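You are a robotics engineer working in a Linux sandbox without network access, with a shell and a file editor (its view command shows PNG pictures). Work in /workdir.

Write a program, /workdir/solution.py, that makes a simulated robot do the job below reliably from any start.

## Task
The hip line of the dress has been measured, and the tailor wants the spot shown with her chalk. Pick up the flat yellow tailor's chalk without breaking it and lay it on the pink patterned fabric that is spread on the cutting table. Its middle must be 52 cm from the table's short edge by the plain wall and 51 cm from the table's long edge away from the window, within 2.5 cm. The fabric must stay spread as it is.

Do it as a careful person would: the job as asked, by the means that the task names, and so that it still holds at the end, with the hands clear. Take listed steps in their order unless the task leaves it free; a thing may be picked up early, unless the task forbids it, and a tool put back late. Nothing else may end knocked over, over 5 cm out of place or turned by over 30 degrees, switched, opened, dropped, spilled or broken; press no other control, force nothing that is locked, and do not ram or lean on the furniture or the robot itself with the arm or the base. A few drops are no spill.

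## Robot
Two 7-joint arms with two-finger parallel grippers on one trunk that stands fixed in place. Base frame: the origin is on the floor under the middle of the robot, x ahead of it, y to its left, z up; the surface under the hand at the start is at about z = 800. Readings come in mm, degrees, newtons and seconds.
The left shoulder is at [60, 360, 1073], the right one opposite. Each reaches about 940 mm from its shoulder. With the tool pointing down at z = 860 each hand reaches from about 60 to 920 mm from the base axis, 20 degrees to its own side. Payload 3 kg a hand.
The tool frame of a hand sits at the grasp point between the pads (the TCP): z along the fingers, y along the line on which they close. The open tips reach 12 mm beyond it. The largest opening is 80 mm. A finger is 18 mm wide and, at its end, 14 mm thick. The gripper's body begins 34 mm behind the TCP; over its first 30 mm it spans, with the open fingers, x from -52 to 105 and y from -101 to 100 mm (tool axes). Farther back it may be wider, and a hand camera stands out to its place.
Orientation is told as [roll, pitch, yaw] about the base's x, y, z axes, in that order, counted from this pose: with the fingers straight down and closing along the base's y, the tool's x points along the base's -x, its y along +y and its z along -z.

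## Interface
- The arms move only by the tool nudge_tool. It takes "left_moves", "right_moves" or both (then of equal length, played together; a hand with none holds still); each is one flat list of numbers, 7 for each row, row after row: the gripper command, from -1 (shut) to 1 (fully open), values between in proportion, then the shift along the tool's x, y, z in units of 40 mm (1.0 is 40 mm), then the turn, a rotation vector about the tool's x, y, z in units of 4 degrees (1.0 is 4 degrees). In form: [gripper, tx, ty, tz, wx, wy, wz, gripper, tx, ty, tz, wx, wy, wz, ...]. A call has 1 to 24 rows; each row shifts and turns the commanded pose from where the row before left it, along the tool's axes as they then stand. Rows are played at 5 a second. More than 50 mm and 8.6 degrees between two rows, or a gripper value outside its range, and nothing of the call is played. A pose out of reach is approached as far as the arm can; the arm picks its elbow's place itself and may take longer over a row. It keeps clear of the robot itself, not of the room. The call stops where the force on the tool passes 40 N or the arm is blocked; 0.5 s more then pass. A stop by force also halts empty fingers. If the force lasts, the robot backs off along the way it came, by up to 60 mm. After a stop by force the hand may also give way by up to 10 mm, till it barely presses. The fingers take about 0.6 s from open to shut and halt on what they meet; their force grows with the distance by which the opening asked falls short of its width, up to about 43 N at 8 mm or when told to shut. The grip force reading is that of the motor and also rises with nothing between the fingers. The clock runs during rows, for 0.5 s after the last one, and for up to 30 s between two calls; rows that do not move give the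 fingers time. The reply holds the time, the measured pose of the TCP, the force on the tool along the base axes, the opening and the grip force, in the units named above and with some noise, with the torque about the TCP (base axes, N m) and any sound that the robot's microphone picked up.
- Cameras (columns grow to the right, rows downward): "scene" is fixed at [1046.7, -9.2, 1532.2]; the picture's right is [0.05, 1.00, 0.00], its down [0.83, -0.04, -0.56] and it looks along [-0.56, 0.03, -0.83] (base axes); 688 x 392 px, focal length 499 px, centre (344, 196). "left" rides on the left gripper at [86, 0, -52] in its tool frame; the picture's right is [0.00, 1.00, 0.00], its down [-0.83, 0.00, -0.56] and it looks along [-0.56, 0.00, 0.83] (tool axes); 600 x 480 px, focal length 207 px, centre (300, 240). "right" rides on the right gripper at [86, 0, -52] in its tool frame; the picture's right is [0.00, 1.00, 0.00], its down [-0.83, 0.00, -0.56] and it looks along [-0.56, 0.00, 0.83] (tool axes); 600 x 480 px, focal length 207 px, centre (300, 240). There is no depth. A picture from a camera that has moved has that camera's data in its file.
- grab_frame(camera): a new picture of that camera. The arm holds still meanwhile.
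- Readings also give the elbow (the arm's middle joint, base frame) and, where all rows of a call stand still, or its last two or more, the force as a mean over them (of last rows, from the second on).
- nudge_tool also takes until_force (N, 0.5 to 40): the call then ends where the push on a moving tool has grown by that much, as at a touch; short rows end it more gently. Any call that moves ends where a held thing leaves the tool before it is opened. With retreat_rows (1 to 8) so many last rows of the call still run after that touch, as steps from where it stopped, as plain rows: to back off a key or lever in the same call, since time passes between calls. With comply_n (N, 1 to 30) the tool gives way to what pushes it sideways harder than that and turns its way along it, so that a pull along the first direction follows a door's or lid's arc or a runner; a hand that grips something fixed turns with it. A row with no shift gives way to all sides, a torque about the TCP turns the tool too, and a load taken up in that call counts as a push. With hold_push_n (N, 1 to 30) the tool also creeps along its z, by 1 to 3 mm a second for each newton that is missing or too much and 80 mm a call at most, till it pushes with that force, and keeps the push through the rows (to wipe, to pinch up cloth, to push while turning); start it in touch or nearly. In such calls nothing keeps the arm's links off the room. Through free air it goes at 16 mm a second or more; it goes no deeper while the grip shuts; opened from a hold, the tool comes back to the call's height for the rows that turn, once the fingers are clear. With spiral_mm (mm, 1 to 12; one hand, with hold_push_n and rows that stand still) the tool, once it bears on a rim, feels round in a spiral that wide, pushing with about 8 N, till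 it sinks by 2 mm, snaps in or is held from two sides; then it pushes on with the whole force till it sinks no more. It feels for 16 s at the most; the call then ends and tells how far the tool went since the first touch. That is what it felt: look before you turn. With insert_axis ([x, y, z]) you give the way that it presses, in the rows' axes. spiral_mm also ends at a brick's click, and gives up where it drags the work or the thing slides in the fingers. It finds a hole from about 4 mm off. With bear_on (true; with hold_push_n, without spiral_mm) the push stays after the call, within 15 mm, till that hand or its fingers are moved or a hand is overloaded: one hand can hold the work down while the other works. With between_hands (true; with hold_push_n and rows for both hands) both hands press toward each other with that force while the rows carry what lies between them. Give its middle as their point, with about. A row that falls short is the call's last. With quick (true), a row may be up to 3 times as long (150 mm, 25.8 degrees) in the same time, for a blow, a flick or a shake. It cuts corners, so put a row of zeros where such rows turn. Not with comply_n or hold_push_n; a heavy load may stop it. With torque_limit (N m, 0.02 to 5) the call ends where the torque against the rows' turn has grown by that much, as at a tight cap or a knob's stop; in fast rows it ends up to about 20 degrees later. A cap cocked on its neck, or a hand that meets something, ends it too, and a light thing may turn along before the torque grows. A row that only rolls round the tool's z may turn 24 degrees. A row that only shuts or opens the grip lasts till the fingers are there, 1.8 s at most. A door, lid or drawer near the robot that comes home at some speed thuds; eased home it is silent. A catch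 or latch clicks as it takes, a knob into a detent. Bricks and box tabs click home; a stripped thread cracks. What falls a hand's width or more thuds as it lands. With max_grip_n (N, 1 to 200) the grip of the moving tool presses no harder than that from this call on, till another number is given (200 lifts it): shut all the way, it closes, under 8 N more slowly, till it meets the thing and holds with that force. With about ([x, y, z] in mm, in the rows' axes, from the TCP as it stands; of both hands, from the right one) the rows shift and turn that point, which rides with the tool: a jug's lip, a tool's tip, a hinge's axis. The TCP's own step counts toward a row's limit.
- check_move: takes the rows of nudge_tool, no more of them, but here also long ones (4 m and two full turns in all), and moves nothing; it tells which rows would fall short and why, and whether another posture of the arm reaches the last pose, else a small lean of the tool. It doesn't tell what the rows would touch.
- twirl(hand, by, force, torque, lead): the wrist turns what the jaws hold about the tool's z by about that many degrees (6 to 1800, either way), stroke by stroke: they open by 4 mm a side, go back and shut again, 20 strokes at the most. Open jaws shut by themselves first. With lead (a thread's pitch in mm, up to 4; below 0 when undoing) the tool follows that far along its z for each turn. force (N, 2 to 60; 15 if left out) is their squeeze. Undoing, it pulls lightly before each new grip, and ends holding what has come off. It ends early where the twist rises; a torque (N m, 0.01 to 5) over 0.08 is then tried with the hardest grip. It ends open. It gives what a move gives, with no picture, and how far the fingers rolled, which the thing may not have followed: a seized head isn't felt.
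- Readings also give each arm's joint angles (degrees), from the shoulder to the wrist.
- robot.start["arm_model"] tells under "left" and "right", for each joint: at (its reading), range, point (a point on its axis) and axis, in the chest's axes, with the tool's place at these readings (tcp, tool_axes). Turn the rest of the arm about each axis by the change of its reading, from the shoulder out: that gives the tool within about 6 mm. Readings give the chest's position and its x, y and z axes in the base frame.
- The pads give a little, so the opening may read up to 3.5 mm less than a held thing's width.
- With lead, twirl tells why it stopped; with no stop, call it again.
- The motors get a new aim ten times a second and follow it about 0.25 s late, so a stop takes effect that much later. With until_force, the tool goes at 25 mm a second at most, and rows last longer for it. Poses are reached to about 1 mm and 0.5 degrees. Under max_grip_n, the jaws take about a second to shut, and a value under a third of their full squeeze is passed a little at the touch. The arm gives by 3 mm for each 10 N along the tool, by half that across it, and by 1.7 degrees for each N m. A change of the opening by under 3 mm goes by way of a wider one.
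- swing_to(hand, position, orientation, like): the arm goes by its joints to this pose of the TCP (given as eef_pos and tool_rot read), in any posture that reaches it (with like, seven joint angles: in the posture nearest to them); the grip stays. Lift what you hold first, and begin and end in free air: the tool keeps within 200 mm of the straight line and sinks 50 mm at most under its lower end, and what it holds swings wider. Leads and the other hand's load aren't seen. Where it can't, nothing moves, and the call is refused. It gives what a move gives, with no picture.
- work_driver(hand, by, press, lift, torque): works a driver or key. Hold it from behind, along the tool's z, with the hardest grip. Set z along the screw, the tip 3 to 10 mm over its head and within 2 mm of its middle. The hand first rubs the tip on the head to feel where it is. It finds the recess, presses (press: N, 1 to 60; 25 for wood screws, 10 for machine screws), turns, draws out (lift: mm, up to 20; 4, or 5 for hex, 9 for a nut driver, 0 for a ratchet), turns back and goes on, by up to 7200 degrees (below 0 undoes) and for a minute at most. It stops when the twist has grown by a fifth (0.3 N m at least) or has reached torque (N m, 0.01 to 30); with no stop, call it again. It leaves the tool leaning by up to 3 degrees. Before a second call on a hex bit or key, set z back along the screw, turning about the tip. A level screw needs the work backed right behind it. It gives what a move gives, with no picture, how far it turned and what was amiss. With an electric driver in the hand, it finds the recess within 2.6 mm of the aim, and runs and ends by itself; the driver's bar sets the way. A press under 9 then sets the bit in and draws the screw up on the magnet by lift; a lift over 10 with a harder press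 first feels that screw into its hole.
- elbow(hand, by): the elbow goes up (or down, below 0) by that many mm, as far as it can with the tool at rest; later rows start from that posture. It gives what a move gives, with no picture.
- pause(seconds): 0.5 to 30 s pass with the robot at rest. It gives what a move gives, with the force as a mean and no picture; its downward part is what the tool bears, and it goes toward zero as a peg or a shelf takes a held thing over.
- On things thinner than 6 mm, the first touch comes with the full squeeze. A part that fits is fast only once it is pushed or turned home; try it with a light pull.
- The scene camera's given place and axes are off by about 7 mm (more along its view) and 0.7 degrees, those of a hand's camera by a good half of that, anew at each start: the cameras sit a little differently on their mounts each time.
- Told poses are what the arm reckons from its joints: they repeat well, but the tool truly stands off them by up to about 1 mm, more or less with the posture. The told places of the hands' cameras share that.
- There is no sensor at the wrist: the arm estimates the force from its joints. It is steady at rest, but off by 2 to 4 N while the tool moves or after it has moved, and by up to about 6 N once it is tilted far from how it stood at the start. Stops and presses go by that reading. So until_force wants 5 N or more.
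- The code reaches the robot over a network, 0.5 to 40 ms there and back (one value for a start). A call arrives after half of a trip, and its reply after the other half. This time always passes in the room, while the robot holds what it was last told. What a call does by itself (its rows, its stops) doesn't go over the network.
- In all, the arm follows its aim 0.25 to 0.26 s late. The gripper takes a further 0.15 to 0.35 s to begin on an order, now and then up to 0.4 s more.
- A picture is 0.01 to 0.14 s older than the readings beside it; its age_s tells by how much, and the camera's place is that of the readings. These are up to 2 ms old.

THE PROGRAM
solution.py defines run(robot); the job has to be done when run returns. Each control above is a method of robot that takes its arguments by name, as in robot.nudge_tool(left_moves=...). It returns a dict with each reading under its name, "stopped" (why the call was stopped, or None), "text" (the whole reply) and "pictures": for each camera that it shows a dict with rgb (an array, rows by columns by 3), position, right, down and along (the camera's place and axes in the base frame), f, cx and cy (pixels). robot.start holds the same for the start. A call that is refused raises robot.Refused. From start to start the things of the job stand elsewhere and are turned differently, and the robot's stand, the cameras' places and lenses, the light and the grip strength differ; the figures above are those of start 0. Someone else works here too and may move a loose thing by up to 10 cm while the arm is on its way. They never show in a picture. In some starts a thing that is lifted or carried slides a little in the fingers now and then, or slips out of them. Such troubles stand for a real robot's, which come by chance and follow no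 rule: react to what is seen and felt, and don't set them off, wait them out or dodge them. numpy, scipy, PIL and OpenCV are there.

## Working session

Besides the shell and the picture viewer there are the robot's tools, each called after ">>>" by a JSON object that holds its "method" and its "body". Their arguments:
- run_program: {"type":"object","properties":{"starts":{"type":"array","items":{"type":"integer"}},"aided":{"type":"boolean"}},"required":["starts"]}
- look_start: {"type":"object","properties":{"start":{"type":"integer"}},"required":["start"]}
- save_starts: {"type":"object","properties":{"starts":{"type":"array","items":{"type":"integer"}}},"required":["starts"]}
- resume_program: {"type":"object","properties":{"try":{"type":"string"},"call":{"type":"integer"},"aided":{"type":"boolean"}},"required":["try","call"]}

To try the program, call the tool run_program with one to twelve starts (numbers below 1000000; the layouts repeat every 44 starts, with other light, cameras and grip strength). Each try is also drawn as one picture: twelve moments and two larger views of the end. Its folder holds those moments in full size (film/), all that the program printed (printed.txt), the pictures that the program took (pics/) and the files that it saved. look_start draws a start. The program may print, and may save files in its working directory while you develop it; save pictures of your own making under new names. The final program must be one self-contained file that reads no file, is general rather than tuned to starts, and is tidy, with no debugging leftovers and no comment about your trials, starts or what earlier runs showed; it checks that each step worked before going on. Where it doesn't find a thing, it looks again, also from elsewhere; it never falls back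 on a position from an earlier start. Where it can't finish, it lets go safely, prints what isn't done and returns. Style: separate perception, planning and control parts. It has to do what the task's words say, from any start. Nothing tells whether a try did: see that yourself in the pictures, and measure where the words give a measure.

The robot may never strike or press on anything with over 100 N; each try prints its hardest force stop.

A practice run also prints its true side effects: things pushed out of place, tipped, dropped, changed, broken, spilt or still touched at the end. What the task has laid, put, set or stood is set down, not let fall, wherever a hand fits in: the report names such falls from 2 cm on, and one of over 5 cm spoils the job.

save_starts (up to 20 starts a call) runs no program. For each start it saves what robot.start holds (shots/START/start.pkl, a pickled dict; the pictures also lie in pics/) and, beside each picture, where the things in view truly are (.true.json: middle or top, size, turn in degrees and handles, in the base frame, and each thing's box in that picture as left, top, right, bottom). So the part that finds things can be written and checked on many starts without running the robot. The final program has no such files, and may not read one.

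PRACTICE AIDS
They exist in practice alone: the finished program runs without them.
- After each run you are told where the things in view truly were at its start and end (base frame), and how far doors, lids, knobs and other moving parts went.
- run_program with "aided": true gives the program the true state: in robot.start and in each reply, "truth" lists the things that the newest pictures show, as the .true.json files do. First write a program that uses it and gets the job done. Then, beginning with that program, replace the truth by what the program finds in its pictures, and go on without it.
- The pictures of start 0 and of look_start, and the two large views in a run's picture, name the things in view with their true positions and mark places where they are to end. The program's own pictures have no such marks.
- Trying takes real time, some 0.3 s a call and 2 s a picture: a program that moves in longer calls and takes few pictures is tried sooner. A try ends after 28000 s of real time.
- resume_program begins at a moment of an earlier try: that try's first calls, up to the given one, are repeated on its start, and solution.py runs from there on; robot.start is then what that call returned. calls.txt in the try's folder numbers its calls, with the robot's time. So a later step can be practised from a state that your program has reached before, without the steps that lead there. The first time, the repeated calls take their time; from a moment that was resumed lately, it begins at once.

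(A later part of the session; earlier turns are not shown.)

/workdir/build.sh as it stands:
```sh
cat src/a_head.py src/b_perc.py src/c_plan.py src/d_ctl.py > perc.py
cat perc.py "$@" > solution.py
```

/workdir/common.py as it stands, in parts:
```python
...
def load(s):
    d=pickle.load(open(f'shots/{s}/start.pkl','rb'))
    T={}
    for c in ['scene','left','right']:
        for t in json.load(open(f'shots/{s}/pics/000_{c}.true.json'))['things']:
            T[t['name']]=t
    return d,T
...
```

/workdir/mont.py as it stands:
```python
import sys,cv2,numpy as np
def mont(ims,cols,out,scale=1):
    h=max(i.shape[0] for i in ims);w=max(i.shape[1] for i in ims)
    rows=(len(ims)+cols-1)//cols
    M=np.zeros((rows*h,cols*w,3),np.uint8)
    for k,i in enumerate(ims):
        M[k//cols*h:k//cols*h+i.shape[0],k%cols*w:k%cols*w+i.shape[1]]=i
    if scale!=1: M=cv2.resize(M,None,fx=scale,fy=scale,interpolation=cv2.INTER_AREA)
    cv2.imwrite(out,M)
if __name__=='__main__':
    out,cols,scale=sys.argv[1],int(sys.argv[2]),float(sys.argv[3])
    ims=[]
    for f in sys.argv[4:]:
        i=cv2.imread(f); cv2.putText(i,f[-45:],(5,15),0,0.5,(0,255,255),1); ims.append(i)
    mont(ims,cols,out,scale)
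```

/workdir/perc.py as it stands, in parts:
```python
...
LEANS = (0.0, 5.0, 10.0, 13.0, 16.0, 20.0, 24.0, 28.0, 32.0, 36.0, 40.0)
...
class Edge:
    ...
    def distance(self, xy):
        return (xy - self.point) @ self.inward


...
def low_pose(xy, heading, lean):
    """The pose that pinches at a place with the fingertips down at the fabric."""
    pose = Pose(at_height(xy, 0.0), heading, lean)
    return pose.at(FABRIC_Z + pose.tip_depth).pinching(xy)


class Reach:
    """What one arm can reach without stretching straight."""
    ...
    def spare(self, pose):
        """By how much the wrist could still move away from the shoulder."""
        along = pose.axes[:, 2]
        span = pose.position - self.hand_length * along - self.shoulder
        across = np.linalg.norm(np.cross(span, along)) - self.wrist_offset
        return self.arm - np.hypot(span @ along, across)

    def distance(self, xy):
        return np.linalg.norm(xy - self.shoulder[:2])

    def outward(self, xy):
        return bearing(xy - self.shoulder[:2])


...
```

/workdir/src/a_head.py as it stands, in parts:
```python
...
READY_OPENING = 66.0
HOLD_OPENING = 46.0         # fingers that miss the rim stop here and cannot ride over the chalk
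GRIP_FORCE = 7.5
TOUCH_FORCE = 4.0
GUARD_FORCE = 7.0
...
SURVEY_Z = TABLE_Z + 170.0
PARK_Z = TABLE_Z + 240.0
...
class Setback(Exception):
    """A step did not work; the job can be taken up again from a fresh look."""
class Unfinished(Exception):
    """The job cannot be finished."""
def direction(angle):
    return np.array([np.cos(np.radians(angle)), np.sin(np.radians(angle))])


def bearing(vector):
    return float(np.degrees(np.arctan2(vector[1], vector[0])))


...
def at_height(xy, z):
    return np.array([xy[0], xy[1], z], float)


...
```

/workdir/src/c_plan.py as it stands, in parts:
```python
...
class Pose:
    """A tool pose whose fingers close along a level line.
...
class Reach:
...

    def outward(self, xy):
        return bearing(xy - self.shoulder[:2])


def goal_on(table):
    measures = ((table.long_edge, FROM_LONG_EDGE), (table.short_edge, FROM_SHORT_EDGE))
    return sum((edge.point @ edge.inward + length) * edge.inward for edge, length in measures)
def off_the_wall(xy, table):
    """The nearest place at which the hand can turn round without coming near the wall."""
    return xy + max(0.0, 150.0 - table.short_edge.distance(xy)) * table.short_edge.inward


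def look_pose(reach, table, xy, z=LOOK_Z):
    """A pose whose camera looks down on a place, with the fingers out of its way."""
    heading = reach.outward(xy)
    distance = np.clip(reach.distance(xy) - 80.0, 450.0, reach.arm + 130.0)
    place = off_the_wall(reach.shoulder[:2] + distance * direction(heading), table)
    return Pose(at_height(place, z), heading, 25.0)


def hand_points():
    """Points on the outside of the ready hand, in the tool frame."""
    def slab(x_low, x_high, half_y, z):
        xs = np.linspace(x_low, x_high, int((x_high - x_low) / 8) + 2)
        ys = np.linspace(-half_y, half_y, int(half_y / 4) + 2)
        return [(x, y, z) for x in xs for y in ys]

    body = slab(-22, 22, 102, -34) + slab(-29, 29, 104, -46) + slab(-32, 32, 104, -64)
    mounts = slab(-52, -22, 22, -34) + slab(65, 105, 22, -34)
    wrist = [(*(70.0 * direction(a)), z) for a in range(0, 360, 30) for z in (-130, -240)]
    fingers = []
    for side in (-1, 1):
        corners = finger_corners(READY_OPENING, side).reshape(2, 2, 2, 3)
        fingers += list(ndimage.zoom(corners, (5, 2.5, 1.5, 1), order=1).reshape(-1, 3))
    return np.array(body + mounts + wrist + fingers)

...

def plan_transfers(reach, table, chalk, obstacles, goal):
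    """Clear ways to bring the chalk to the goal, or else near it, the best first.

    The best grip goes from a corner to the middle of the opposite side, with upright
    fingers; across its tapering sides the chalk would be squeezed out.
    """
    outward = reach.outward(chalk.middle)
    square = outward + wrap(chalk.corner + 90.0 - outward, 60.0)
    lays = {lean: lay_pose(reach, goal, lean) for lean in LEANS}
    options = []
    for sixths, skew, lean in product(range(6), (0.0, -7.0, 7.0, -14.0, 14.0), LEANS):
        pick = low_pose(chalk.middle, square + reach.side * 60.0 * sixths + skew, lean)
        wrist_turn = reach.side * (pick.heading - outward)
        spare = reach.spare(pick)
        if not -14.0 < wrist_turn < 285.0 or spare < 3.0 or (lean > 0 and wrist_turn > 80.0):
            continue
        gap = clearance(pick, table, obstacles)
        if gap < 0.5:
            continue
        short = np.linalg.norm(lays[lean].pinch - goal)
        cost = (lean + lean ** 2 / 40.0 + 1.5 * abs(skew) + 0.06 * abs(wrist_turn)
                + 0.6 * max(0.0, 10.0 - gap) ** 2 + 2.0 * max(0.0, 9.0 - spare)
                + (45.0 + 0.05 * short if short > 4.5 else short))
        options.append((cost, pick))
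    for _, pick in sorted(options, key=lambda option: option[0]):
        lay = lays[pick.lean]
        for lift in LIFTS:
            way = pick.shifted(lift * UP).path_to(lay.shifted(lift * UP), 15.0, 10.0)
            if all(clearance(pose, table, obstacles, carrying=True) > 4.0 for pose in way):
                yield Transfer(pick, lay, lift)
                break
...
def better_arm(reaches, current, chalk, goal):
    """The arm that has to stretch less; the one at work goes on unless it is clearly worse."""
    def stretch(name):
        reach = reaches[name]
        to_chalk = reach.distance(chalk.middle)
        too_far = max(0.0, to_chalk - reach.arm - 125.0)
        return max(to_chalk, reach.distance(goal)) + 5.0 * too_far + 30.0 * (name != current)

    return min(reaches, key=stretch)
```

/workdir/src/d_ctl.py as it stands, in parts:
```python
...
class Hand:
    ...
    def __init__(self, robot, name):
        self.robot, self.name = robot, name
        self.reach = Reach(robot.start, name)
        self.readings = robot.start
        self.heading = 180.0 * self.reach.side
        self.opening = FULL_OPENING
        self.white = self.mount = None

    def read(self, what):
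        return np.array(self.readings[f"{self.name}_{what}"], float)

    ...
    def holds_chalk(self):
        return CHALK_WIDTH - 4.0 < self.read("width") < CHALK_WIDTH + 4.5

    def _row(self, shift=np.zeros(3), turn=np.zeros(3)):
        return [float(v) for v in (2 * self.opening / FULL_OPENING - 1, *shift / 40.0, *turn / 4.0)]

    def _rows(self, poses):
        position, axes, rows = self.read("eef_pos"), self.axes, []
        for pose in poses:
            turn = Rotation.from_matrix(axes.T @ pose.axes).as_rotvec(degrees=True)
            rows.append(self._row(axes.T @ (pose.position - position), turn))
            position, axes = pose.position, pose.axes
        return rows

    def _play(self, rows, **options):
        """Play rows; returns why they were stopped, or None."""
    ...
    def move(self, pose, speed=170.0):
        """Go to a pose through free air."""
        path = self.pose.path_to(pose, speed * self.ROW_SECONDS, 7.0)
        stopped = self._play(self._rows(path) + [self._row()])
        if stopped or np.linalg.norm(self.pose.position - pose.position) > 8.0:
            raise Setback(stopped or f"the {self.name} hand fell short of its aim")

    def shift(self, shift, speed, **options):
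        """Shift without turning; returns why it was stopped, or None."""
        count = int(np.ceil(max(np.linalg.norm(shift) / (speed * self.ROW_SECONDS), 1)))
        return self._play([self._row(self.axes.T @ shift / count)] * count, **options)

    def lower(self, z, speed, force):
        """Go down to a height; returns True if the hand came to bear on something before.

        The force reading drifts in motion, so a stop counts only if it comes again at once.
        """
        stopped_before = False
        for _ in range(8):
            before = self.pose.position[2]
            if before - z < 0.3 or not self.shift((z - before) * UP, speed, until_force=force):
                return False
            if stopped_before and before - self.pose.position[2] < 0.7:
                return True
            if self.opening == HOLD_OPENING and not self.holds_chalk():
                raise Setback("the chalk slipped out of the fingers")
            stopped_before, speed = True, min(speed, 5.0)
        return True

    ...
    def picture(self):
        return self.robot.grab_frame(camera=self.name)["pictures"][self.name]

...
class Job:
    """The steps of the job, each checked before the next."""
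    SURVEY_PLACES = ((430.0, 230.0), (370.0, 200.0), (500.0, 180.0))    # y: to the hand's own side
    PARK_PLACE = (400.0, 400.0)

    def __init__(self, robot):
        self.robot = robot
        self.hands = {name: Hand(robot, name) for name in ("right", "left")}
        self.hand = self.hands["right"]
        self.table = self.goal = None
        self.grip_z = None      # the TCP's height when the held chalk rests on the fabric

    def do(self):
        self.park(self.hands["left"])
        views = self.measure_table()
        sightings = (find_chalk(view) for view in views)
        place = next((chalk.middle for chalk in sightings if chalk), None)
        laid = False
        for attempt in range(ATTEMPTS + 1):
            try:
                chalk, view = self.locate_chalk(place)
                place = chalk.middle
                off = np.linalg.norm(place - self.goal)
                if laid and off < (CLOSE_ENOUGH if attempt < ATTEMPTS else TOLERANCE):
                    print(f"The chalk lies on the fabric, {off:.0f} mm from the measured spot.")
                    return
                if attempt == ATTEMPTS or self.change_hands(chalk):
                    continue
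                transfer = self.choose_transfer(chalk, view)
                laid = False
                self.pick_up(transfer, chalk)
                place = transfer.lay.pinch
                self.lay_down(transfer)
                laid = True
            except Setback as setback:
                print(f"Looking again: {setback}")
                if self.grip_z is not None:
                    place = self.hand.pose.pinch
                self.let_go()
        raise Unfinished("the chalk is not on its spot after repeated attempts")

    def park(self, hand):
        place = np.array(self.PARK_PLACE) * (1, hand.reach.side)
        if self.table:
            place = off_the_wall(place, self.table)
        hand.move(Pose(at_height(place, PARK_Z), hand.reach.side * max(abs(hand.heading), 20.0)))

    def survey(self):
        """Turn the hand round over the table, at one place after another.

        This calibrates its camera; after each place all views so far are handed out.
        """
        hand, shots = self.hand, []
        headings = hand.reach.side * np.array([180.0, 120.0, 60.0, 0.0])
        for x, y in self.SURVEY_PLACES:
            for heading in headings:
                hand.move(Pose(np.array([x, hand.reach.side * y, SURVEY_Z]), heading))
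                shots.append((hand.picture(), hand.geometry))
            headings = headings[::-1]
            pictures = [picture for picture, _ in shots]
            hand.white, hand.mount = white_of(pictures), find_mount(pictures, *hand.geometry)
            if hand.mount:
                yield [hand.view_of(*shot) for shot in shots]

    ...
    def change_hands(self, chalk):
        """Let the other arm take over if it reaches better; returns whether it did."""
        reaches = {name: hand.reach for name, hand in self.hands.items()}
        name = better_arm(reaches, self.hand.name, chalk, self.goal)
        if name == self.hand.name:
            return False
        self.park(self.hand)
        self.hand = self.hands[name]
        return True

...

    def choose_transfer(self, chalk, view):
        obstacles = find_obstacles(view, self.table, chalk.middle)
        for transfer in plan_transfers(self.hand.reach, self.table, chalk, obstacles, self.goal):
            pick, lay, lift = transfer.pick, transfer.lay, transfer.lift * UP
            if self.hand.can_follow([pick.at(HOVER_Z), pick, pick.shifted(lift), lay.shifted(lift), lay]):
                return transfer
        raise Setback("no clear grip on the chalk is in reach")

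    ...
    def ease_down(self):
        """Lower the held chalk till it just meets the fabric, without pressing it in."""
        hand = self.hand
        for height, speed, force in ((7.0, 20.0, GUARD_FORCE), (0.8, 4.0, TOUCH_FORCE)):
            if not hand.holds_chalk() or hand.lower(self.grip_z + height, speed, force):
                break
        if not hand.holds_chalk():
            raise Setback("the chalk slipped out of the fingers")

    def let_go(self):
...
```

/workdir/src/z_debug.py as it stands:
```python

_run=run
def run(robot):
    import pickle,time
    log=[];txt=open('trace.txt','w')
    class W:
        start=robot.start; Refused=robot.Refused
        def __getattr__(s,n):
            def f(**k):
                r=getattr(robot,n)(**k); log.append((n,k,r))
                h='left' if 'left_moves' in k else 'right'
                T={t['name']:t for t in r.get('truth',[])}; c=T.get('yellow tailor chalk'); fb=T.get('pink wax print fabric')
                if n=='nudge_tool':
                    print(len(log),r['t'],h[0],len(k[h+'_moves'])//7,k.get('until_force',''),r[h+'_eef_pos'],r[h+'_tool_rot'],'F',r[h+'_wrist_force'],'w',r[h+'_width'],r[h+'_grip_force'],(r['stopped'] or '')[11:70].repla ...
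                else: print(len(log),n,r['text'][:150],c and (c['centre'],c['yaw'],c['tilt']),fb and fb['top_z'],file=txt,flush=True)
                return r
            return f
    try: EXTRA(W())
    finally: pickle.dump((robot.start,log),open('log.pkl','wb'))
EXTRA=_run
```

View /workdir/runs/007_start3/film.png

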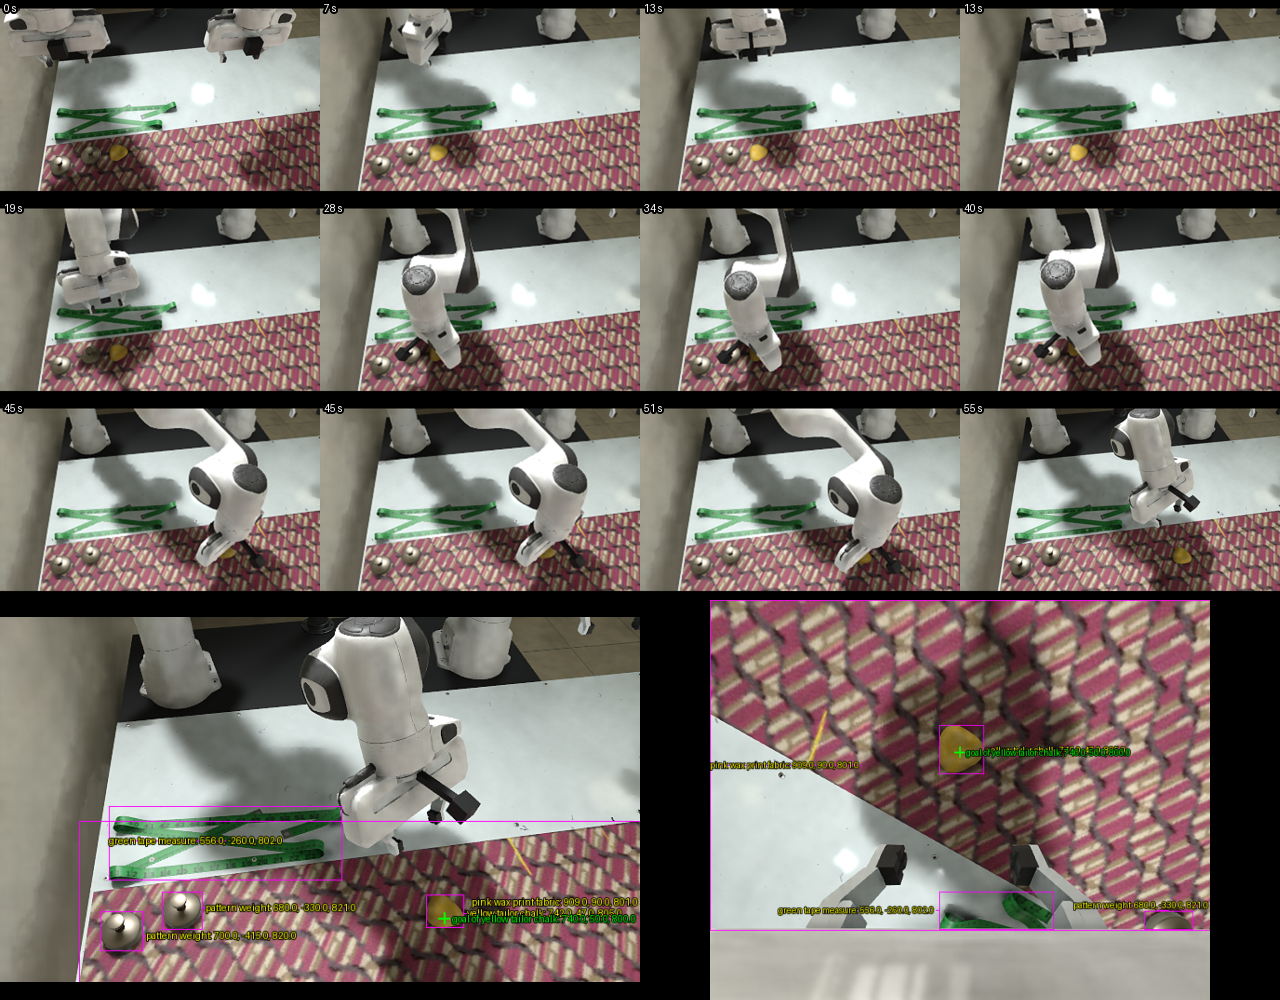

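```bash
cd /workdir && cat > pics.py <<'E'
import pickle,sys,numpy as np
from PIL import Image
out=sys.argv[1]; ims=[]
for a in sys.argv[2:]:
    d,cs=a.split(':'); s,log=pickle.load(open('runs/'+d+'/log.pkl','rb'))
    for c in cs.split(','):
        p=log[int(c)-1][2]['pictures']; im=np.asarray(list(p.values())[0]['rgb']).astype(np.uint8)
        ims.append(Image.fromarray(im).resize((600,480)))
cols=min(3,len(ims)); rows=-(-len(ims)//cols)
M=Image.new('RGB',(600*cols,480*rows))
for i,im in enumerate(ims): M.paste(im,(600*(i%cols),480*(i//cols)))
M.resize((int(M.width*.8),int(M.height*.8))).save(out)
E
python3 pics.py v1.png 007_start4:24,27,29,36 007_start2:29,36; cut -c1-200 runs/007_start2/trace.txt | sed -n 10,40p; cut -c1-200 runs/007_start3/trace.txt | sed -n 14,40p
```

```text
10 15.8 r 13  [812.5, -158.5, 924.5] [0.2, 24.9, -164.9] F [0.3, -0.3, -0.2] w 80.0 0.0  
11 grab_frame taken ([894.0, -139.0, 805.0], -6.0, 0) 802.0
12 check_move every row is in reach ([894.0, -139.0, 805.0], -6.0, 0) 802.0
13 18.6 r 2  [812.5, -158.6, 924.9] [0.2, 25.0, -164.9] F [0.1, 0.0, -0.3] w 65.4 0.1  
14 20.2 r 4  [891.8, -139.0, 879.7] [-0.2, 19.9, -156.3] F [-2.0, -0.2, 0.8] w 65.4 0.0  
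15 grab_frame taken ([894.0, -139.0, 805.0], -6.0, 0) 802.0
16 21.0 r 1  [891.3, -134.7, 880.3] [-0.2, 20.0, -156.3] F [-0.9, -1.0, 1.3] w 65.4 0.1  
17 25.1 r 18 7.0 [891.1, -134.8, 831.5] [-0.2, 19.9, -156.3] F [-0.5, -0.9, -0.2] w 65.4 0.1  
18 grab_frame taken ([894.0, -139.0, 805.0], -6.0, 0) 802.0
19 25.9 r 1  [891.2, -135.9, 831.9] [-0.2, 20.0, -156.3] F [-0.5, -0.7, -0.5] w 65.4 0.1  
20 27.4 r 5 7.0 [891.2, -136.0, 820.4] [-0.2, 20.0, -156.3] F [-1.0, 0.0, -0.1] w 65.4 0.1  
21 30.4 r 23 4.0 [891.3, -135.8, 816.2] [-0.1, 19.9, -156.3] F [-0.8, -0.4, 0.6] w 65.4 0.1 row 12  changed by as mu 
22 32.3 r 14 4.0 [891.6, -135.7, 816.2] [-0.1, 19.9, -156.3] F [-0.6, 0.0, 0.4] w 65.4 0.0 row 7  changed by as muc 
23 33.0 r 1  [890.9, -136.0, 816.3] [-0.2, 20.0, -156.3] F [-0.4, -0.6, 0.7] w 65.5 0.1  
24 grab_frame taken ([894.0, -138.0, 805.0], -6.0, 0) 802.0
25 35.4 r 2  [890.9, -135.6, 816.3] [-0.1, 19.9, -156.3] F [-0.9, -0.3, -0.4] w 52.2 9.2  
26 37.1 r 6  [890.9, -135.9, 848.1] [-0.1, 19.9, -156.3] F [0.4, -1.4, -1.6] w 52.2 9.2  
27 grab_frame taken ([894.0, -139.0, 837.0], -6.0, 0) 802.0
28 40.3 r 13  [739.5, -0.7, 849.3] [0.2, 19.8, -152.0] F [-0.1, -1.7, 1.2] w 52.2 9.4  
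29 grab_frame taken ([743.0, -3.0, 838.0], -2.0, 0) 802.0
30 41.1 r 1  [738.7, 0.6, 849.1] [0.2, 19.8, -152.1] F [0.1, -1.4, 1.7] w 52.2 9.6  
31 43.1 r 7 7.0 [739.3, 0.3, 822.3] [0.1, 20.2, -152.1] F [-0.7, -1.2, 1.3] w 52.2 9.4  
32 45.0 r 7 4.0 [739.3, 0.3, 817.9] [0.1, 20.3, -152.1] F [-0.5, -0.9, 0.9] w 52.2 9.5  
33 46.1 r 2  [739.3, 0.3, 817.8] [0.1, 20.3, -152.1] F [-0.5, -0.8, 1.0] w 66.1 0.1  
34 48.0 r 7  [738.9, 0.3, 904.7] [0.1, 20.2, -152.1] F [0.3, 0.0, 0.2] w 66.1 0.1  
35 49.3 r 4  [667.8, -39.4, 925.0] [-0.1, 24.8, -152.6] F [-0.1, -1.5, 0.6] w 66.1 0.1  
36 grab_frame taken ([743.0, -2.0, 805.0], -2.0, 0) 802.0
14 22.1 r 12  [682.7, -253.1, 879.7] [0.0, -0.2, 119.7] F [0.3, -0.5, -0.4] w 70.0 1.9  
15 grab_frame taken ([680.0, -253.0, 805.0], -153.0, 0) 802.0
16 23.4 r 1  [678.6, -251.7, 880.5] [0.0, -0.2, 119.7] F [0.4, -0.2, 0.5] w 71.0 0.0  
17 28.2 r 19 7.0 [678.7, -251.9, 828.9] [0.0, -0.1, 119.7] F [-0.5, 0.3, 0.4] w 66.1 0.0  
18 grab_frame taken ([680.0, -253.0, 805.0], -153.0, 0) 802.0
19 29.1 r 1  [678.7, -250.9, 829.1] [0.0, -0.1, 119.7] F [-0.7, -0.4, 0.1] w 66.1 0.0  
20 30.4 r 4 7.0 [678.7, -251.5, 818.0] [0.0, -0.1, 119.7] F [-1.2, 0.6, -0.2] w 66.1 0.1  
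21 33.7 r 22 4.0 [678.8, -251.0, 813.4] [0.0, -0.1, 119.7] F [-0.6, 0.5, 0.2] w 66.1 0.0 row 14  changed by as mu 
22 35.1 r 13 4.0 [678.9, -251.0, 813.4] [0.0, -0.1, 119.7] F [-0.2, 0.8, 0.2] w 66.1 0.1 row 4  changed by as muc 
23 35.8 r 1  [678.9, -251.0, 813.5] [0.0, -0.1, 119.7] F [-0.3, 0.8, -0.4] w 66.1 0.0  
24 grab_frame taken ([680.0, -253.0, 805.0], -153.0, 0) 802.0
25 38.3 r 2  [678.8, -250.9, 813.6] [0.0, -0.1, 119.7] F [-0.3, 0.7, -0.7] w 52.5 6.7  
26 40.0 r 6  [678.9, -250.9, 845.6] [0.0, -0.1, 119.7] F [1.1, 0.7, -1.6] w 52.5 6.4  
27 grab_frame taken ([680.0, -253.0, 837.0], -153.0, 0) 802.0
28 44.6 r 19  [741.0, 48.6, 846.7] [-0.1, 0.2, -149.1] F [0.3, -0.2, -0.6] w 52.5 6.9  
29 grab_frame taken ([744.0, 50.0, 838.0], -62.0, 0) 802.0
30 45.5 r 1  [739.0, 45.6, 845.7] [-0.1, 0.2, -149.0] F [0.1, 0.7, -0.9] w 52.5 6.8  
31 47.4 r 7 7.0 [739.0, 46.2, 820.9] [-0.1, 0.2, -149.1] F [-0.6, 0.5, -0.3] w 52.5 7.3  
32 49.7 r 9 4.0 [739.0, 46.0, 814.8] [-0.1, 0.2, -149.1] F [-0.3, 0.8, -1.0] w 52.5 7.0  
33 51.1 r 2  [739.0, 46.0, 814.7] [-0.1, 0.2, -149.1] F [-0.3, 0.6, -0.7] w 66.5 0.1  
34 53.0 r 7  [738.6, 45.2, 905.7] [-0.1, 0.2, -149.1] F [-1.2, 0.3, -0.8] w 66.5 0.0  
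35 54.6 r 5  [671.7, 8.0, 924.6] [0.0, 25.1, -149.0] F [0.1, 1.1, -1.4] w 66.5 0.1  
36 grab_frame taken ([742.0, 47.0, 805.0], -62.0, 0) 802.0
```

View /workdir/v1.png

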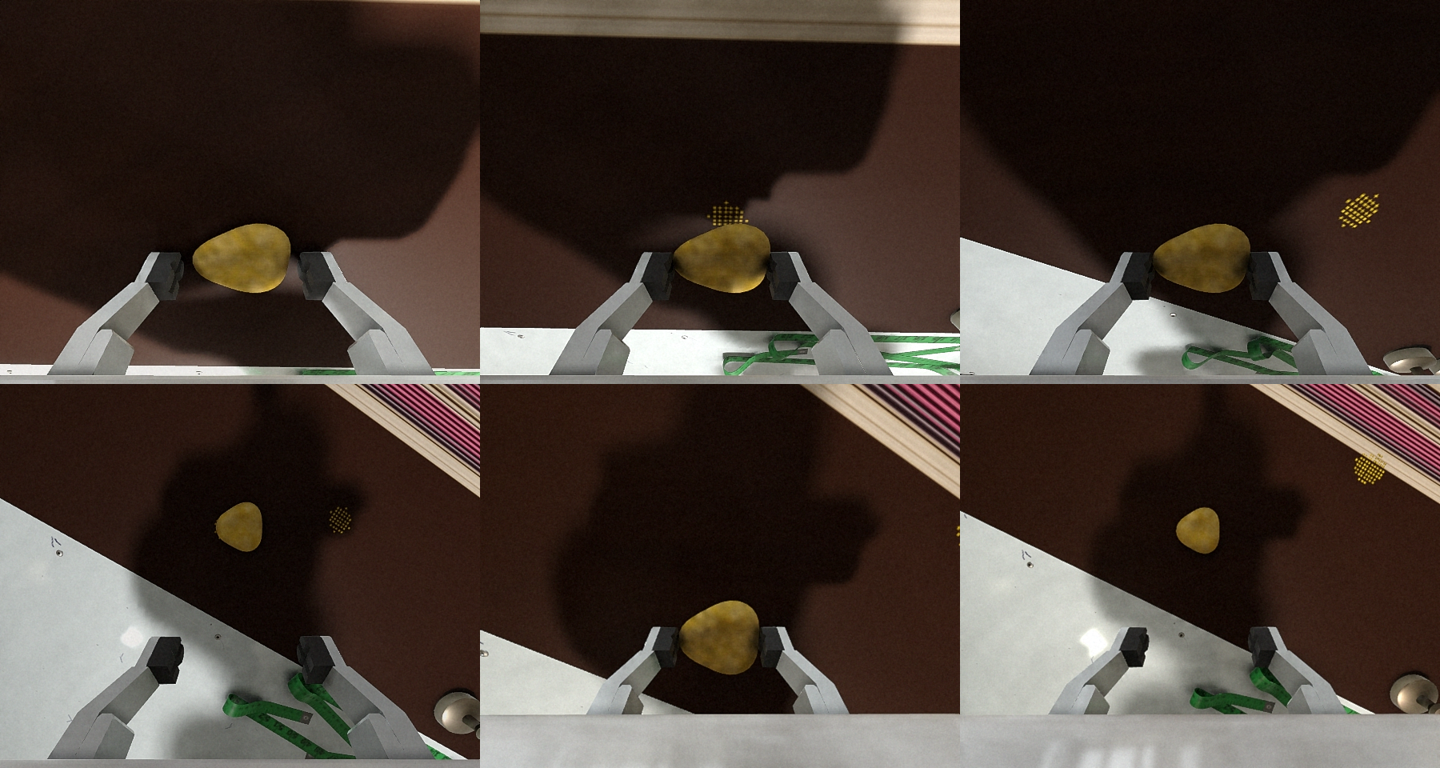

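```bash
cd /workdir && cat common.py | head -30; cat > t3.py <<'E'
import pickle,json,glob,numpy as np
from perc import *
for s in range(20):
    st=pickle.load(open(f'shots/{s}/start.pkl','rb'))
    T={}
    for f in glob.glob(f'shots/{s}/pics/*.true.json'):
        j=json.load(open(f)); j=j if isinstance(j,list) else j.get('things',j)
        for t in j: T[t['name']]=t
    R={n:Reach(st,n) for n in('right','left')}
    c=np.array(T['yellow tailor chalk']['centre'][:2]); tb=T['cutting table']; tp=tb.get('top') or tb.get('centre'); g=np.array(tp[:2])-(95,168)
    def lean(r,p): return next((l for l in LEANS if r.spare(low_pose(p,r.outward(p),l))>=8),None)
    print(s,c,g,c-g,round(R['right'].arm),[(n,round(r.distance(c)),lean(r,c),round(r.distance(g)),lean(r,g)) for n,r in R.items()],st['right_elbow'][1],st['right_joint angles'][:3])
E
python3 t3.py
```

```text
import json,pickle,glob,os,numpy as np,cv2
from scipy.spatial.transform import Rotation as Rot
from mont import mont
R0=np.diag([-1.,1,-1])
def toolR(rpy): return Rot.from_euler('xyz',rpy,degrees=True).as_matrix()@R0
def load(s):
    d=pickle.load(open(f'shots/{s}/start.pkl','rb'))
    T={}
    for c in ['scene','left','right']:
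        for t in json.load(open(f'shots/{s}/pics/000_{c}.true.json'))['things']:
            T[t['name']]=t
    return d,T
def proj(p,P):
    D=np.asarray(P,float)-p['position']; z=D@p['along']
    return np.stack([p['cx']+p['f']*(D@p['right'])/z,p['cy']+p['f']*(D@p['down'])/z],-1),z
def top(p,x0,x1,y0,y1,mm=1,z=800):
    X,Y=np.meshgrid(np.arange(x0,x1,mm),np.arange(y0,y1,mm),indexing='ij')
    uv,d=proj(p,np.stack([X,Y,np.full_like(X,z,dtype=float)],-1)); uv[d<=0]=-100
    return cv2.remap(np.ascontiguousarray(p['rgb'][...,::-1]),(uv[...,0]-.5).astype('f4'),(uv[...,1]-.5).astype('f4'),cv2.INTER_LINEAR)
0 [794. -45.] [690.  50.] [104. -95.] 719 [('right', 799, 5.0, 752, 0.0), ('left', 838, 16.0, 702, 0.0)] -341.0 [6.3, 3.6, 5.4]
1 [ 733. -159.] [740.  50.] [  -7. -209.] 719 [('right', 702, 0.0, 794, 0.0), ('left', 850, 20.0, 747, 0.0)] -352.0 [6.4, -15.0, 5.4]
2 [ 894. -139.] [740.   0.] [ 154. -139.] 719 [('right', 863, 24.0, 769, 0.0), ('left', 972, None, 769, 0.0)] -352.0 [4.7, 0.2, 0.6]
3 [ 680. -253.] [740.  50.] [ -60. -303.] 719 [('right', 629, 0.0, 794, 0.0), ('left', 872, 28.0, 747, 0.0)] -356.0 [0.1, -7.5, 2.8]
4 [804. -42.] [740.  50.] [ 64. -92.] 719 [('right', 809, 5.0, 794, 0.0), ('left', 846, 16.0, 747, 0.0)] -330.2 [16.3, 0.7, 4.4]
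5 [ 792. -164.] [690.  50.] [ 102. -214.] 719 [('right', 758, 0.0, 752, 0.0), ('left', 900, None, 702, 0.0)] -343.9 [4.8, 7.2, 4.4]
6 [ 786. -118.] [790.  50.] [  -4. -168.] 719 [('right', 765, 0.0, 837, 13.0), ('left', 869, 28.0, 793, 0.0)] -336.0 [12.0, 0.8, 4.5]
7 [643.  32.] [740.  50.] [-97. -18.] 719 [('right', 702, 0.0, 794, 0.0), ('left', 669, 0.0, 747, 0.0)] -328.1 [16.1, 2.3, 4.5]
8 [ 886. -323.] [790.  50.] [  96. -373.] 719 [('right', 827, 10.0, 837, 13.0), ('left', 1072, None, 793, 0.0)] -350.0 [5.1, -8.8, 4.6]
9 [ 802. -254.] [740.  50.] [  62. -304.] 719 [('right', 750, 0.0, 794, 0.0), ('left', 963, None, 747, 0.0)] -354.8 [1.5, -3.6, 2.2]
10 [ 797. -347.] [740.   0.] [  57. -347.] 719 [('right', 737, 0.0, 769, 0.0), ('left', 1021, None, 769, 0.0)] -353.9 [3.9, -16.7, 4.9]
11 [ 839. -164.] [690.  50.] [ 149. -214.] 719 [('right', 803, 5.0, 752, 0.0), ('left', 939, None, 702, 0.0)] -352.0 [4.6, 3.4, -0.3]
12 [ 739. -137.] [740.   0.] [  -1. -137.] 719 [('right', 715, 0.0, 769, 0.0), ('left', 842, 16.0, 769, 0.0)] -353.0 [3.6, -7.6, 3.2]
13 [853. -86.] [790.  50.] [  63. -136.] 719 [('right', 839, 16.0, 837, 13.0), ('left', 910, None, 793, 0.0)] -343.8 [5.4, 2.6, 4.8]
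14 [782. -22.] [790.  50.] [ -8. -72.] 719 [('right', 797, 0.0, 837, 13.0), ('left', 817, 10.0, 793, 0.0)] -326.9 [12.0, 8.8, 4.6]
15 [715. -51.] [790.  50.] [ -75. -101.] 719 [('right', 724, 0.0, 837, 13.0), ('left', 773, 0.0, 793, 0.0)] -345.1 [11.4, -7.3, 5.2]
16 [ 784. -119.] [840.  50.] [ -56. -169.] 719 [('right', 763, 0.0, 881, 32.0), ('left', 868, 28.0, 839, 16.0)] -348.0 [9.6, -12.8, 7.1]
17 [ 665. -182.] [690.  50.] [ -25. -232.] 719 [('right', 631, 0.0, 752, 0.0), ('left', 812, 5.0, 702, 0.0)] -349.9 [4.9, -1.6, 2.8]
18 [ 760. -294.] [790.   0.] [ -30. -294.] 719 [('right', 703, 0.0, 814, 10.0), ('left', 958, None, 814, 10.0)] -354.9 [0.5, -25.3, 3.5]
19 [ 890. -311.] [790.  50.] [ 100. -361.] 719 [('right', 832, 13.0, 838, 13.0), ('left', 1067, None, 793, 0.0)] -356.1 [2.9, 2.2, -0.2]
```

```bash
cd /workdir && python3 - <<'E'
import re
def sub(f,a,b):
    s=open(f).read(); assert s.count(a)==1,(f,a,s.count(a)); open(f,'w').write(s.replace(a,b))
sub('src/a_head.py','HOLD_OPENING = 46.0 ','HOLD_OPENING = 47.5 ')
P='src/c_plan.py'; C='src/d_ctl.py'
sub(P,'''    def outward(self, xy):
        return bearing(xy - self.shoulder[:2])
''','''    def outward(self, xy):
        return bearing(xy - self.shoulder[:2])

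    def place(self, distance, outward):
        return self.shoulder[:2] + distance * direction(outward)
''')
sub(P,'''    """A pose whose camera looks down on a place, with the fingers out of its way."""
    heading = reach.outward(xy)
    distance = np.clip(reach.distance(xy) - 80.0, 450.0, reach.arm + 130.0)
    place = off_the_wall(reach.shoulder[:2] + distance * direction(heading), table)
    return Pose(at_height(place, z), heading, 25.0)
''','''    """A pose whose camera looks down on a place, with the fingers out of its way.

    It keeps well out from the shoulder, as a folded arm swings its elbow toward the wall.
    """
    heading = reach.outward(xy)
    distance = np.clip(reach.distance(xy) - 80.0, 570.0, reach.arm + 130.0)
    return Pose(at_height(off_the_wall(reach.place(distance, heading), table), z), heading, 25.0)


def survey_poses(reach):
    """For one place after another, poses that turn the hand's camera half round."""
    headings = reach.side * np.array([180.0, 120.0, 60.0, 0.0])
    for distance, inward in ((445.0, 20.0), (440.0, 32.0), (520.0, 16.0)):
        position = at_height(reach.place(distance, -reach.side * inward), SURVEY_Z)
        yield [Pose(position, heading) for heading in headings]
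        headings = headings[::-1]


def park_pose(reach):
    """Out of the other arm's way, with the elbow clear of the wall."""
    return Pose(at_height(reach.place(510.0, 12.0), PARK_Z), 180.0 * reach.side)
''')
sub(P,'''def plan_transfers(reach, table, chalk, obstacles, goal):
    """Clear ways to bring the chalk to the goal, or else near it, the best first.

    The best grip goes from a corner to the middle of the opposite side, with upright
    fingers; across its tapering sides the chalk would be squeezed out.
    """''','''def plan_transfers(reach, table, chalk, obstacles, goal, relay):
    """Clear ways to bring the chalk to the goal, or else near it, the best first.

    The best grip goes from a corner to the middle of the opposite side, with upright
    fingers; across its tapering sides the chalk would be squeezed out. With `relay` the
    other arm can go on from where this one ends, which is better than a steep lean.
    """''')
sub(P,'''                + (45.0 + 0.05 * short if short > 4.5 else short))''','''                + (short if short < 4.5 else 45.0 + 0.05 * short if relay else 4.0 * short))''')
sub(P,'''    """The arm that has to stretch less; the one at work goes on unless it is clearly worse."""
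    def stretch(name):
        reach = reaches[name]
        to_chalk = reach.distance(chalk.middle)
        too_far = max(0.0, to_chalk - reach.arm - 125.0)
        return max(to_chalk, reach.distance(goal)) + 5.0 * too_far + 30.0 * (name != current)
''','''    """The arm at work, unless it would have to stretch far and the other one clearly less."""
    def stretch(name):
        reach = reaches[name]
        to_chalk, to_goal = (max(0.0, reach.distance(xy) - reach.arm - 125.0)
                             for xy in (chalk.middle, goal))
        return 6.0 * to_chalk + to_goal + 15.0 * (name != current)
''')
sub(C,'''        self.white = self.mount = None
''','''        self.white = self.mount = None
        self.knocks = 0
''')
sub(C,'CHALK_WIDTH - 4.0 < self.read','CHALK_WIDTH - 3.0 < self.read')
sub(C,'''        stopped = self._play(self._rows(path) + [self._row()])
''','''        stopped = self._play(self._rows(path) + [self._row()])
        self.knocks += bool(stopped) and not self.lost_chalk()
        if self.knocks > 1:
            raise Unfinished(f"the {self.name} arm keeps meeting something")
''')
sub(C,'''    def _row(self''','''    def lost_chalk(self):
        return self.opening == HOLD_OPENING and not self.holds_chalk()

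    def _row(self''')
sub(C,'''            if self.opening == HOLD_OPENING and not self.holds_chalk():
                raise''','''            if self.lost_chalk():
                raise''')
sub(C,'''    SURVEY_PLACES = ((430.0, 230.0), (370.0, 200.0), (500.0, 180.0))    # y: to the hand's own side
    PARK_PLACE = (400.0, 400.0)
''','')
sub(C,'''        self.park(self.hands["left"])
''','''        self.hands["left"].park()
''')
sub(C,'''    def park(self, hand):
        place = np.array(self.PARK_PLACE) * (1, hand.reach.side)
        if self.table:
            place = off_the_wall(place, self.table)
        hand.move(Pose(at_height(place, PARK_Z), hand.reach.side * max(abs(hand.heading), 20.0)))

''','')
sub(C,'''    def shift(self, shift, speed''','''    def park(self):
        self.move(park_pose(self.reach))

    def shift(self, shift, speed''')
sub(C,'self.park(self.hand)','self.hand.park()')
sub(C,'''        headings = hand.reach.side * np.array([180.0, 120.0, 60.0, 0.0])
        for x, y in self.SURVEY_PLACES:
            for heading in headings:
                hand.move(Pose(np.array([x, hand.reach.side * y, SURVEY_Z]), heading))
                shots.append((hand.picture(), hand.geometry))
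            headings = headings[::-1]
''','''        for poses in survey_poses(hand.reach):
            for pose in poses:
                hand.move(pose)
                shots.append((hand.picture(), hand.geometry))
''')
sub(C,'''        for transfer in plan_transfers(self.hand.reach, self.table, chalk, obstacles, self.goal):
''','''        reach = self.hand.reach
        relay = any(hand.reach.distance(self.goal) < reach.distance(self.goal) - 20.0
                    for hand in self.hands.values())
        for transfer in plan_transfers(reach, self.table, chalk, obstacles, self.goal, relay and first):
''')
sub(C,'def choose_transfer(self, chalk, view):','def choose_transfer(self, chalk, view, first):')
sub(C,'self.choose_transfer(chalk, view)','self.choose_transfer(chalk, view, first=not laid)')
sub(C,'''        for height, speed, force in ((7.0, 20.0, GUARD_FORCE), (0.8, 4.0, TOUCH_FORCE)):
            if not hand.holds_chalk() or hand.lower(self.grip_z + height, speed, force):
                break
        if not hand.holds_chalk():
            raise Setback("the chalk slipped out of the fingers")
''','''        touched = hand.lower(self.grip_z + 6.0, 20.0, GUARD_FORCE)
        if hand.lost_chalk():
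            raise Setback("the chalk slipped out of the fingers")
        if not touched:
            with suppress(Setback):     # this low, the chalk is down even if it leaves the fingers
                hand.lower(self.grip_z + 0.6, 4.0, TOUCH_FORCE)
''')
s=open('src/z_debug.py').read()
s=s.replace("r[h+'_grip_force'],","r[h+'_grip_force'],'el',r[h+'_elbow'][1],")
s=s.replace("    finally: pickle","    finally:\n        print('DBG min elbow y',min(r['right_elbow'][1] for n,k,r in log if 'right_elbow' in r),'leant' if any('leant' in r['text'] for n,k,r in log) else '','grip',[max(r['right_grip_force'],r['left_grip_force']) for n,k,r in log if 'max_grip_n' in k and min(r['right_width'],r['left_width'])<58])\n        pickle")
open('src/z_debug.py','w').write(s)
E
sh build.sh src/z_debug.py; python3 -c "import solution"
```

```text
(no output)
```

>>> {"method": "run_program", "body": {"starts": [4,7,8,16,18], "aided": true}}

```text
start 4: the program ran to its end; ended at 126 s after 95 calls; force stops 0; side effects: none; picture: runs/008_start4/film.png
truly, at the start (base frame, mm): yellow tailor chalk middle [804.0, -42.0, 805.0], turned -29.0 degrees; cutting table top [835.0, 218.0, 800.0], turned -90.0 degrees; green tape measure middle [556.0, -260.0, 802.0], its own corners [[517.0, -197.0, 800.0], [571.0, -169.0, 800.0], [553.0, -173.0, 800.0], [499.0, -204.0, 800.0]], 97% lying open; pattern weight middle [680.0, -330.0, 821.0], turned -90.0 degrees; pattern weight middle [700.0, -415.0, 820.0], turned -90.0 degrees; pattern weight middle [810.0, -400.0, 820.0], turned -90.0 degrees
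truly, at the end (base frame, mm): yellow tailor chalk middle [741.0, 49.0, 805.0], turned 1.0 degrees; cutting table top [835.0, 218.0, 800.0], turned -90.0 degrees; pink wax print fabric middle [909.0, 90.0, 801.0], its own corners [[1187.0, -466.0, 800.0], [1187.0, 647.0, 800.0], [1185.0, 647.0, 801.0], [1185.0, -466.0, 801.0]], 50% lying open; green tape measure middle [556.0, -260.0, 802.0], its own corners [[517.0, -197.0, 800.0], [571.0, -169.0, 800.0], [553.0, -173.0, 800.0], [499.0, -204.0, 800.0]], 97% lying open; pattern weight middle [680.0, -330.0, 821.0], turned -90.0 degrees; curved ruler middle [777.0, 776.0, 801.0], turned -97.0 degrees; pattern weight middle [700.0, -415.0, 820.0], turned -90.0 degrees; pattern weight middle [810.0, -400.0, 820.0], turned -90.0 degrees
The spot is at x = 737, y = 48 mm.
Looking again: stopped in row 4 (right hand): the held thing left the tool; the commanded pose is now the measured one
Looking again: the chalk slipped out of the fingers
Looking again: the chalk does not sit well in the fingers
The chalk lies on the fabric, 2 mm from the measured spot.
DBG min elbow y -357.0  grip [4.7, 5.5, 8.4, 9.0]

start 7: the program ran to its end; ended at 47 s after 36 calls; force stops 0; side effects: none; picture: runs/008_start7/film.png
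truly, at the start (base frame, mm): yellow tailor chalk middle [643.0, 32.0, 805.0], turned 65.0 degrees; cutting table top [835.0, 218.0, 800.0], turned -90.0 degrees; green tape measure middle [556.0, -260.0, 802.0], its own corners [[517.0, -197.0, 800.0], [571.0, -169.0, 800.0], [553.0, -173.0, 800.0], [499.0, -204.0, 800.0]], 97% lying open; pattern weight middle [680.0, -330.0, 821.0], turned -90.0 degrees; pattern weight middle [700.0, -415.0, 820.0], turned -90.0 degrees; pattern weight middle [810.0, -400.0, 820.0], turned -90.0 degrees; pink wax print fabric middle [909.0, 90.0, 801.0], its own corners [[1187.0, -466.0, 800.0], [1187.0, 647.0, 800.0], [1185.0, 647.0, 801.0], [1185.0, -466.0, 801.0]], 50% lying open
truly, at the end (base frame, mm): yellow tailor chalk middle [743.0, 51.0, 805.0], turned 60.0 degrees; cutting table top [835.0, 218.0, 800.0], turned -90.0 degrees; pink wax print fabric middle [909.0, 90.0, 801.0], its own corners [[1187.0, -466.0, 800.0], [1187.0, 647.0, 800.0], [1185.0, 647.0, 801.0], [1185.0, -466.0, 801.0]], 50% lying open; green tape measure middle [556.0, -260.0, 802.0], its own corners [[517.0, -197.0, 800.0], [571.0, -169.0, 800.0], [553.0, -173.0, 800.0], [499.0, -204.0, 800.0]], 97% lying open; pattern weight middle [680.0, -330.0, 821.0], turned -90.0 degrees; curved ruler middle [777.0, 776.0, 801.0], turned -97.0 degrees; pattern weight middle [700.0, -415.0, 820.0], turned -90.0 degrees
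The spot is at x = 741, y = 48 mm.
The chalk lies on the fabric, 1 mm from the measured spot.
DBG min elbow y -356.0  grip [7.0]

start 8: the program ran to its end; ended at 366 s after 258 calls; force stops 0; side effects: none; picture: runs/008_start8/film.png
truly, at the start (base frame, mm): yellow tailor chalk middle [886.0, -323.0, 805.0], turned 82.0 degrees; cutting table top [885.0, 218.0, 800.0], turned -90.0 degrees; green tape measure middle [606.0, -260.0, 802.0], its own corners [[567.0, -197.0, 800.0], [621.0, -168.0, 800.0], [603.0, -173.0, 800.0], [549.0, -203.0, 800.0]], 97% lying open; pattern weight middle [730.0, -330.0, 821.0], turned -90.0 degrees; pattern weight middle [750.0, -415.0, 820.0], turned -90.0 degrees; pattern weight middle [860.0, -400.0, 820.0], turned -90.0 degrees; pink wax print fabric middle [959.0, 90.0, 801.0], its own corners [[1237.0, -466.0, 800.0], [1237.0, 647.0, 800.0], [1235.0, 647.0, 801.0], [1235.0, -466.0, 801.0]], 50% lying open
truly, at the end (base frame, mm): yellow tailor chalk middle [881.0, -316.0, 805.0], turned 93.0 degrees; cutting table top [885.0, 218.0, 800.0], turned -90.0 degrees; pattern weight middle [730.0, -330.0, 820.0], turned -90.0 degrees; pattern weight middle [860.0, -400.0, 820.0], turned -90.0 degrees; pattern weight middle [750.0, -415.0, 820.0], turned -90.0 degrees; green tape measure middle [606.0, -260.0, 802.0], its own corners [[567.0, -197.0, 800.0], [621.0, -168.0, 800.0], [603.0, -173.0, 800.0], [549.0, -203.0, 800.0]], 97% lying open
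truly, parts that move: light switch turns from -6 (shut) to 6 (open) degrees: 6 at the start, 6 to 6 on the way, 6 at the end
The spot is at x = 787, y = 48 mm.
Looking again: stopped in row 3 (right hand): the held thing left the tool; the commanded pose is now the measured one
Looking again: the chalk does not sit well in the fingers
Looking again: the chalk does not sit well in the fingers
Looking again: the chalk is not where it was
Looking again: the chalk does not sit well in the fingers
Looking again: the chalk does not sit well in the fingers
Looking again: the chalk does not sit well in the fingers
Looking again: the chalk does not sit well in the fingers
Looking again: the chalk does not sit well in the fingers
Looking again: the chalk does not sit well in the fingers
Looking again: the chalk does not sit well in the fingers
Looking again: the chalk does not sit well in the fingers
Not done: the chalk has not been laid on its spot (the chalk is not on its spot after repeated attempts).
DBG min elbow y -360.2  grip [6.0, 8.7, 9.1, 9.3, 8.4, 8.9, 8.8, 8.9, 8.9, 8.9, 9.3]

start 16: the program ran to its end; ended at 104 s after 73 calls; force stops 0; side effects: none; picture: runs/008_start16/film.png
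truly, at the start (base frame, mm): yellow tailor chalk middle [784.0, -119.0, 805.0], turned -35.0 degrees; cutting table top [935.0, 218.0, 800.0], turned -90.0 degrees; green tape measure middle [656.0, -260.0, 802.0], its own corners [[617.0, -197.0, 800.0], [671.0, -169.0, 800.0], [653.0, -173.0, 800.0], [599.0, -204.0, 800.0]], 97% lying open; pattern weight middle [780.0, -330.0, 821.0], turned -90.0 degrees; pattern weight middle [800.0, -415.0, 820.0], turned -90.0 degrees
truly, at the end (base frame, mm): yellow tailor chalk middle [841.0, 49.0, 805.0], turned 6.0 degrees; cutting table top [935.0, 218.0, 800.0], turned -90.0 degrees; green tape measure middle [656.0, -260.0, 802.0], its own corners [[617.0, -197.0, 800.0], [671.0, -169.0, 800.0], [653.0, -173.0, 800.0], [599.0, -204.0, 800.0]], 97% lying open; pink wax print fabric middle [1009.0, 90.0, 801.0], its own corners [[1287.0, -466.0, 800.0], [1287.0, 647.0, 800.0], [1285.0, 647.0, 801.0], [1285.0, -466.0, 801.0]], 50% lying open; pattern weight middle [780.0, -330.0, 821.0], turned -90.0 degrees; pattern weight middle [800.0, -415.0, 820.0], turned -90.0 degrees; pattern weight middle [910.0, -400.0, 820.0], turned -90.0 degrees
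The spot is at x = 839, y = 48 mm.
The chalk lies on the fabric, 2 mm from the measured spot.
DBG min elbow y -367.1  grip [8.1, 7.4]

start 18: the program ran to its end; ended at 52 s after 36 calls; force stops 0; side effects: none; picture: runs/008_start18/film.png
truly, at the start (base frame, mm): yellow tailor chalk middle [760.0, -294.0, 805.0], turned -91.0 degrees; cutting table top [885.0, 168.0, 800.0], turned -90.0 degrees; green tape measure middle [606.0, -310.0, 802.0], its own corners [[567.0, -247.0, 800.0], [621.0, -218.0, 800.0], [603.0, -223.0, 800.0], [549.0, -253.0, 800.0]], 97% lying open; pattern weight middle [730.0, -380.0, 821.0], turned -90.0 degrees; pattern weight middle [750.0, -465.0, 820.0], turned -90.0 degrees
truly, at the end (base frame, mm): yellow tailor chalk middle [790.0, -2.0, 805.0], turned -4.0 degrees; cutting table top [885.0, 168.0, 800.0], turned -90.0 degrees; pink wax print fabric middle [959.0, 40.0, 801.0], its own corners [[1237.0, -516.0, 800.0], [1237.0, 597.0, 800.0], [1235.0, 597.0, 801.0], [1235.0, -516.0, 801.0]], 50% lying open; green tape measure middle [606.0, -310.0, 802.0], its own corners [[567.0, -247.0, 800.0], [621.0, -218.0, 800.0], [603.0, -223.0, 800.0], [549.0, -253.0, 800.0]], 97% lying open; pattern weight middle [730.0, -380.0, 821.0], turned -90.0 degrees; curved ruler middle [827.0, 726.0, 801.0], turned -97.0 degrees; pattern weight middle [750.0, -465.0, 820.0], turned -90.0 degrees
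The spot is at x = 788, y = -2 mm.
The chalk lies on the fabric, 1 mm from the measured spot.
DBG min elbow y -354.9  grip [9.9]
```

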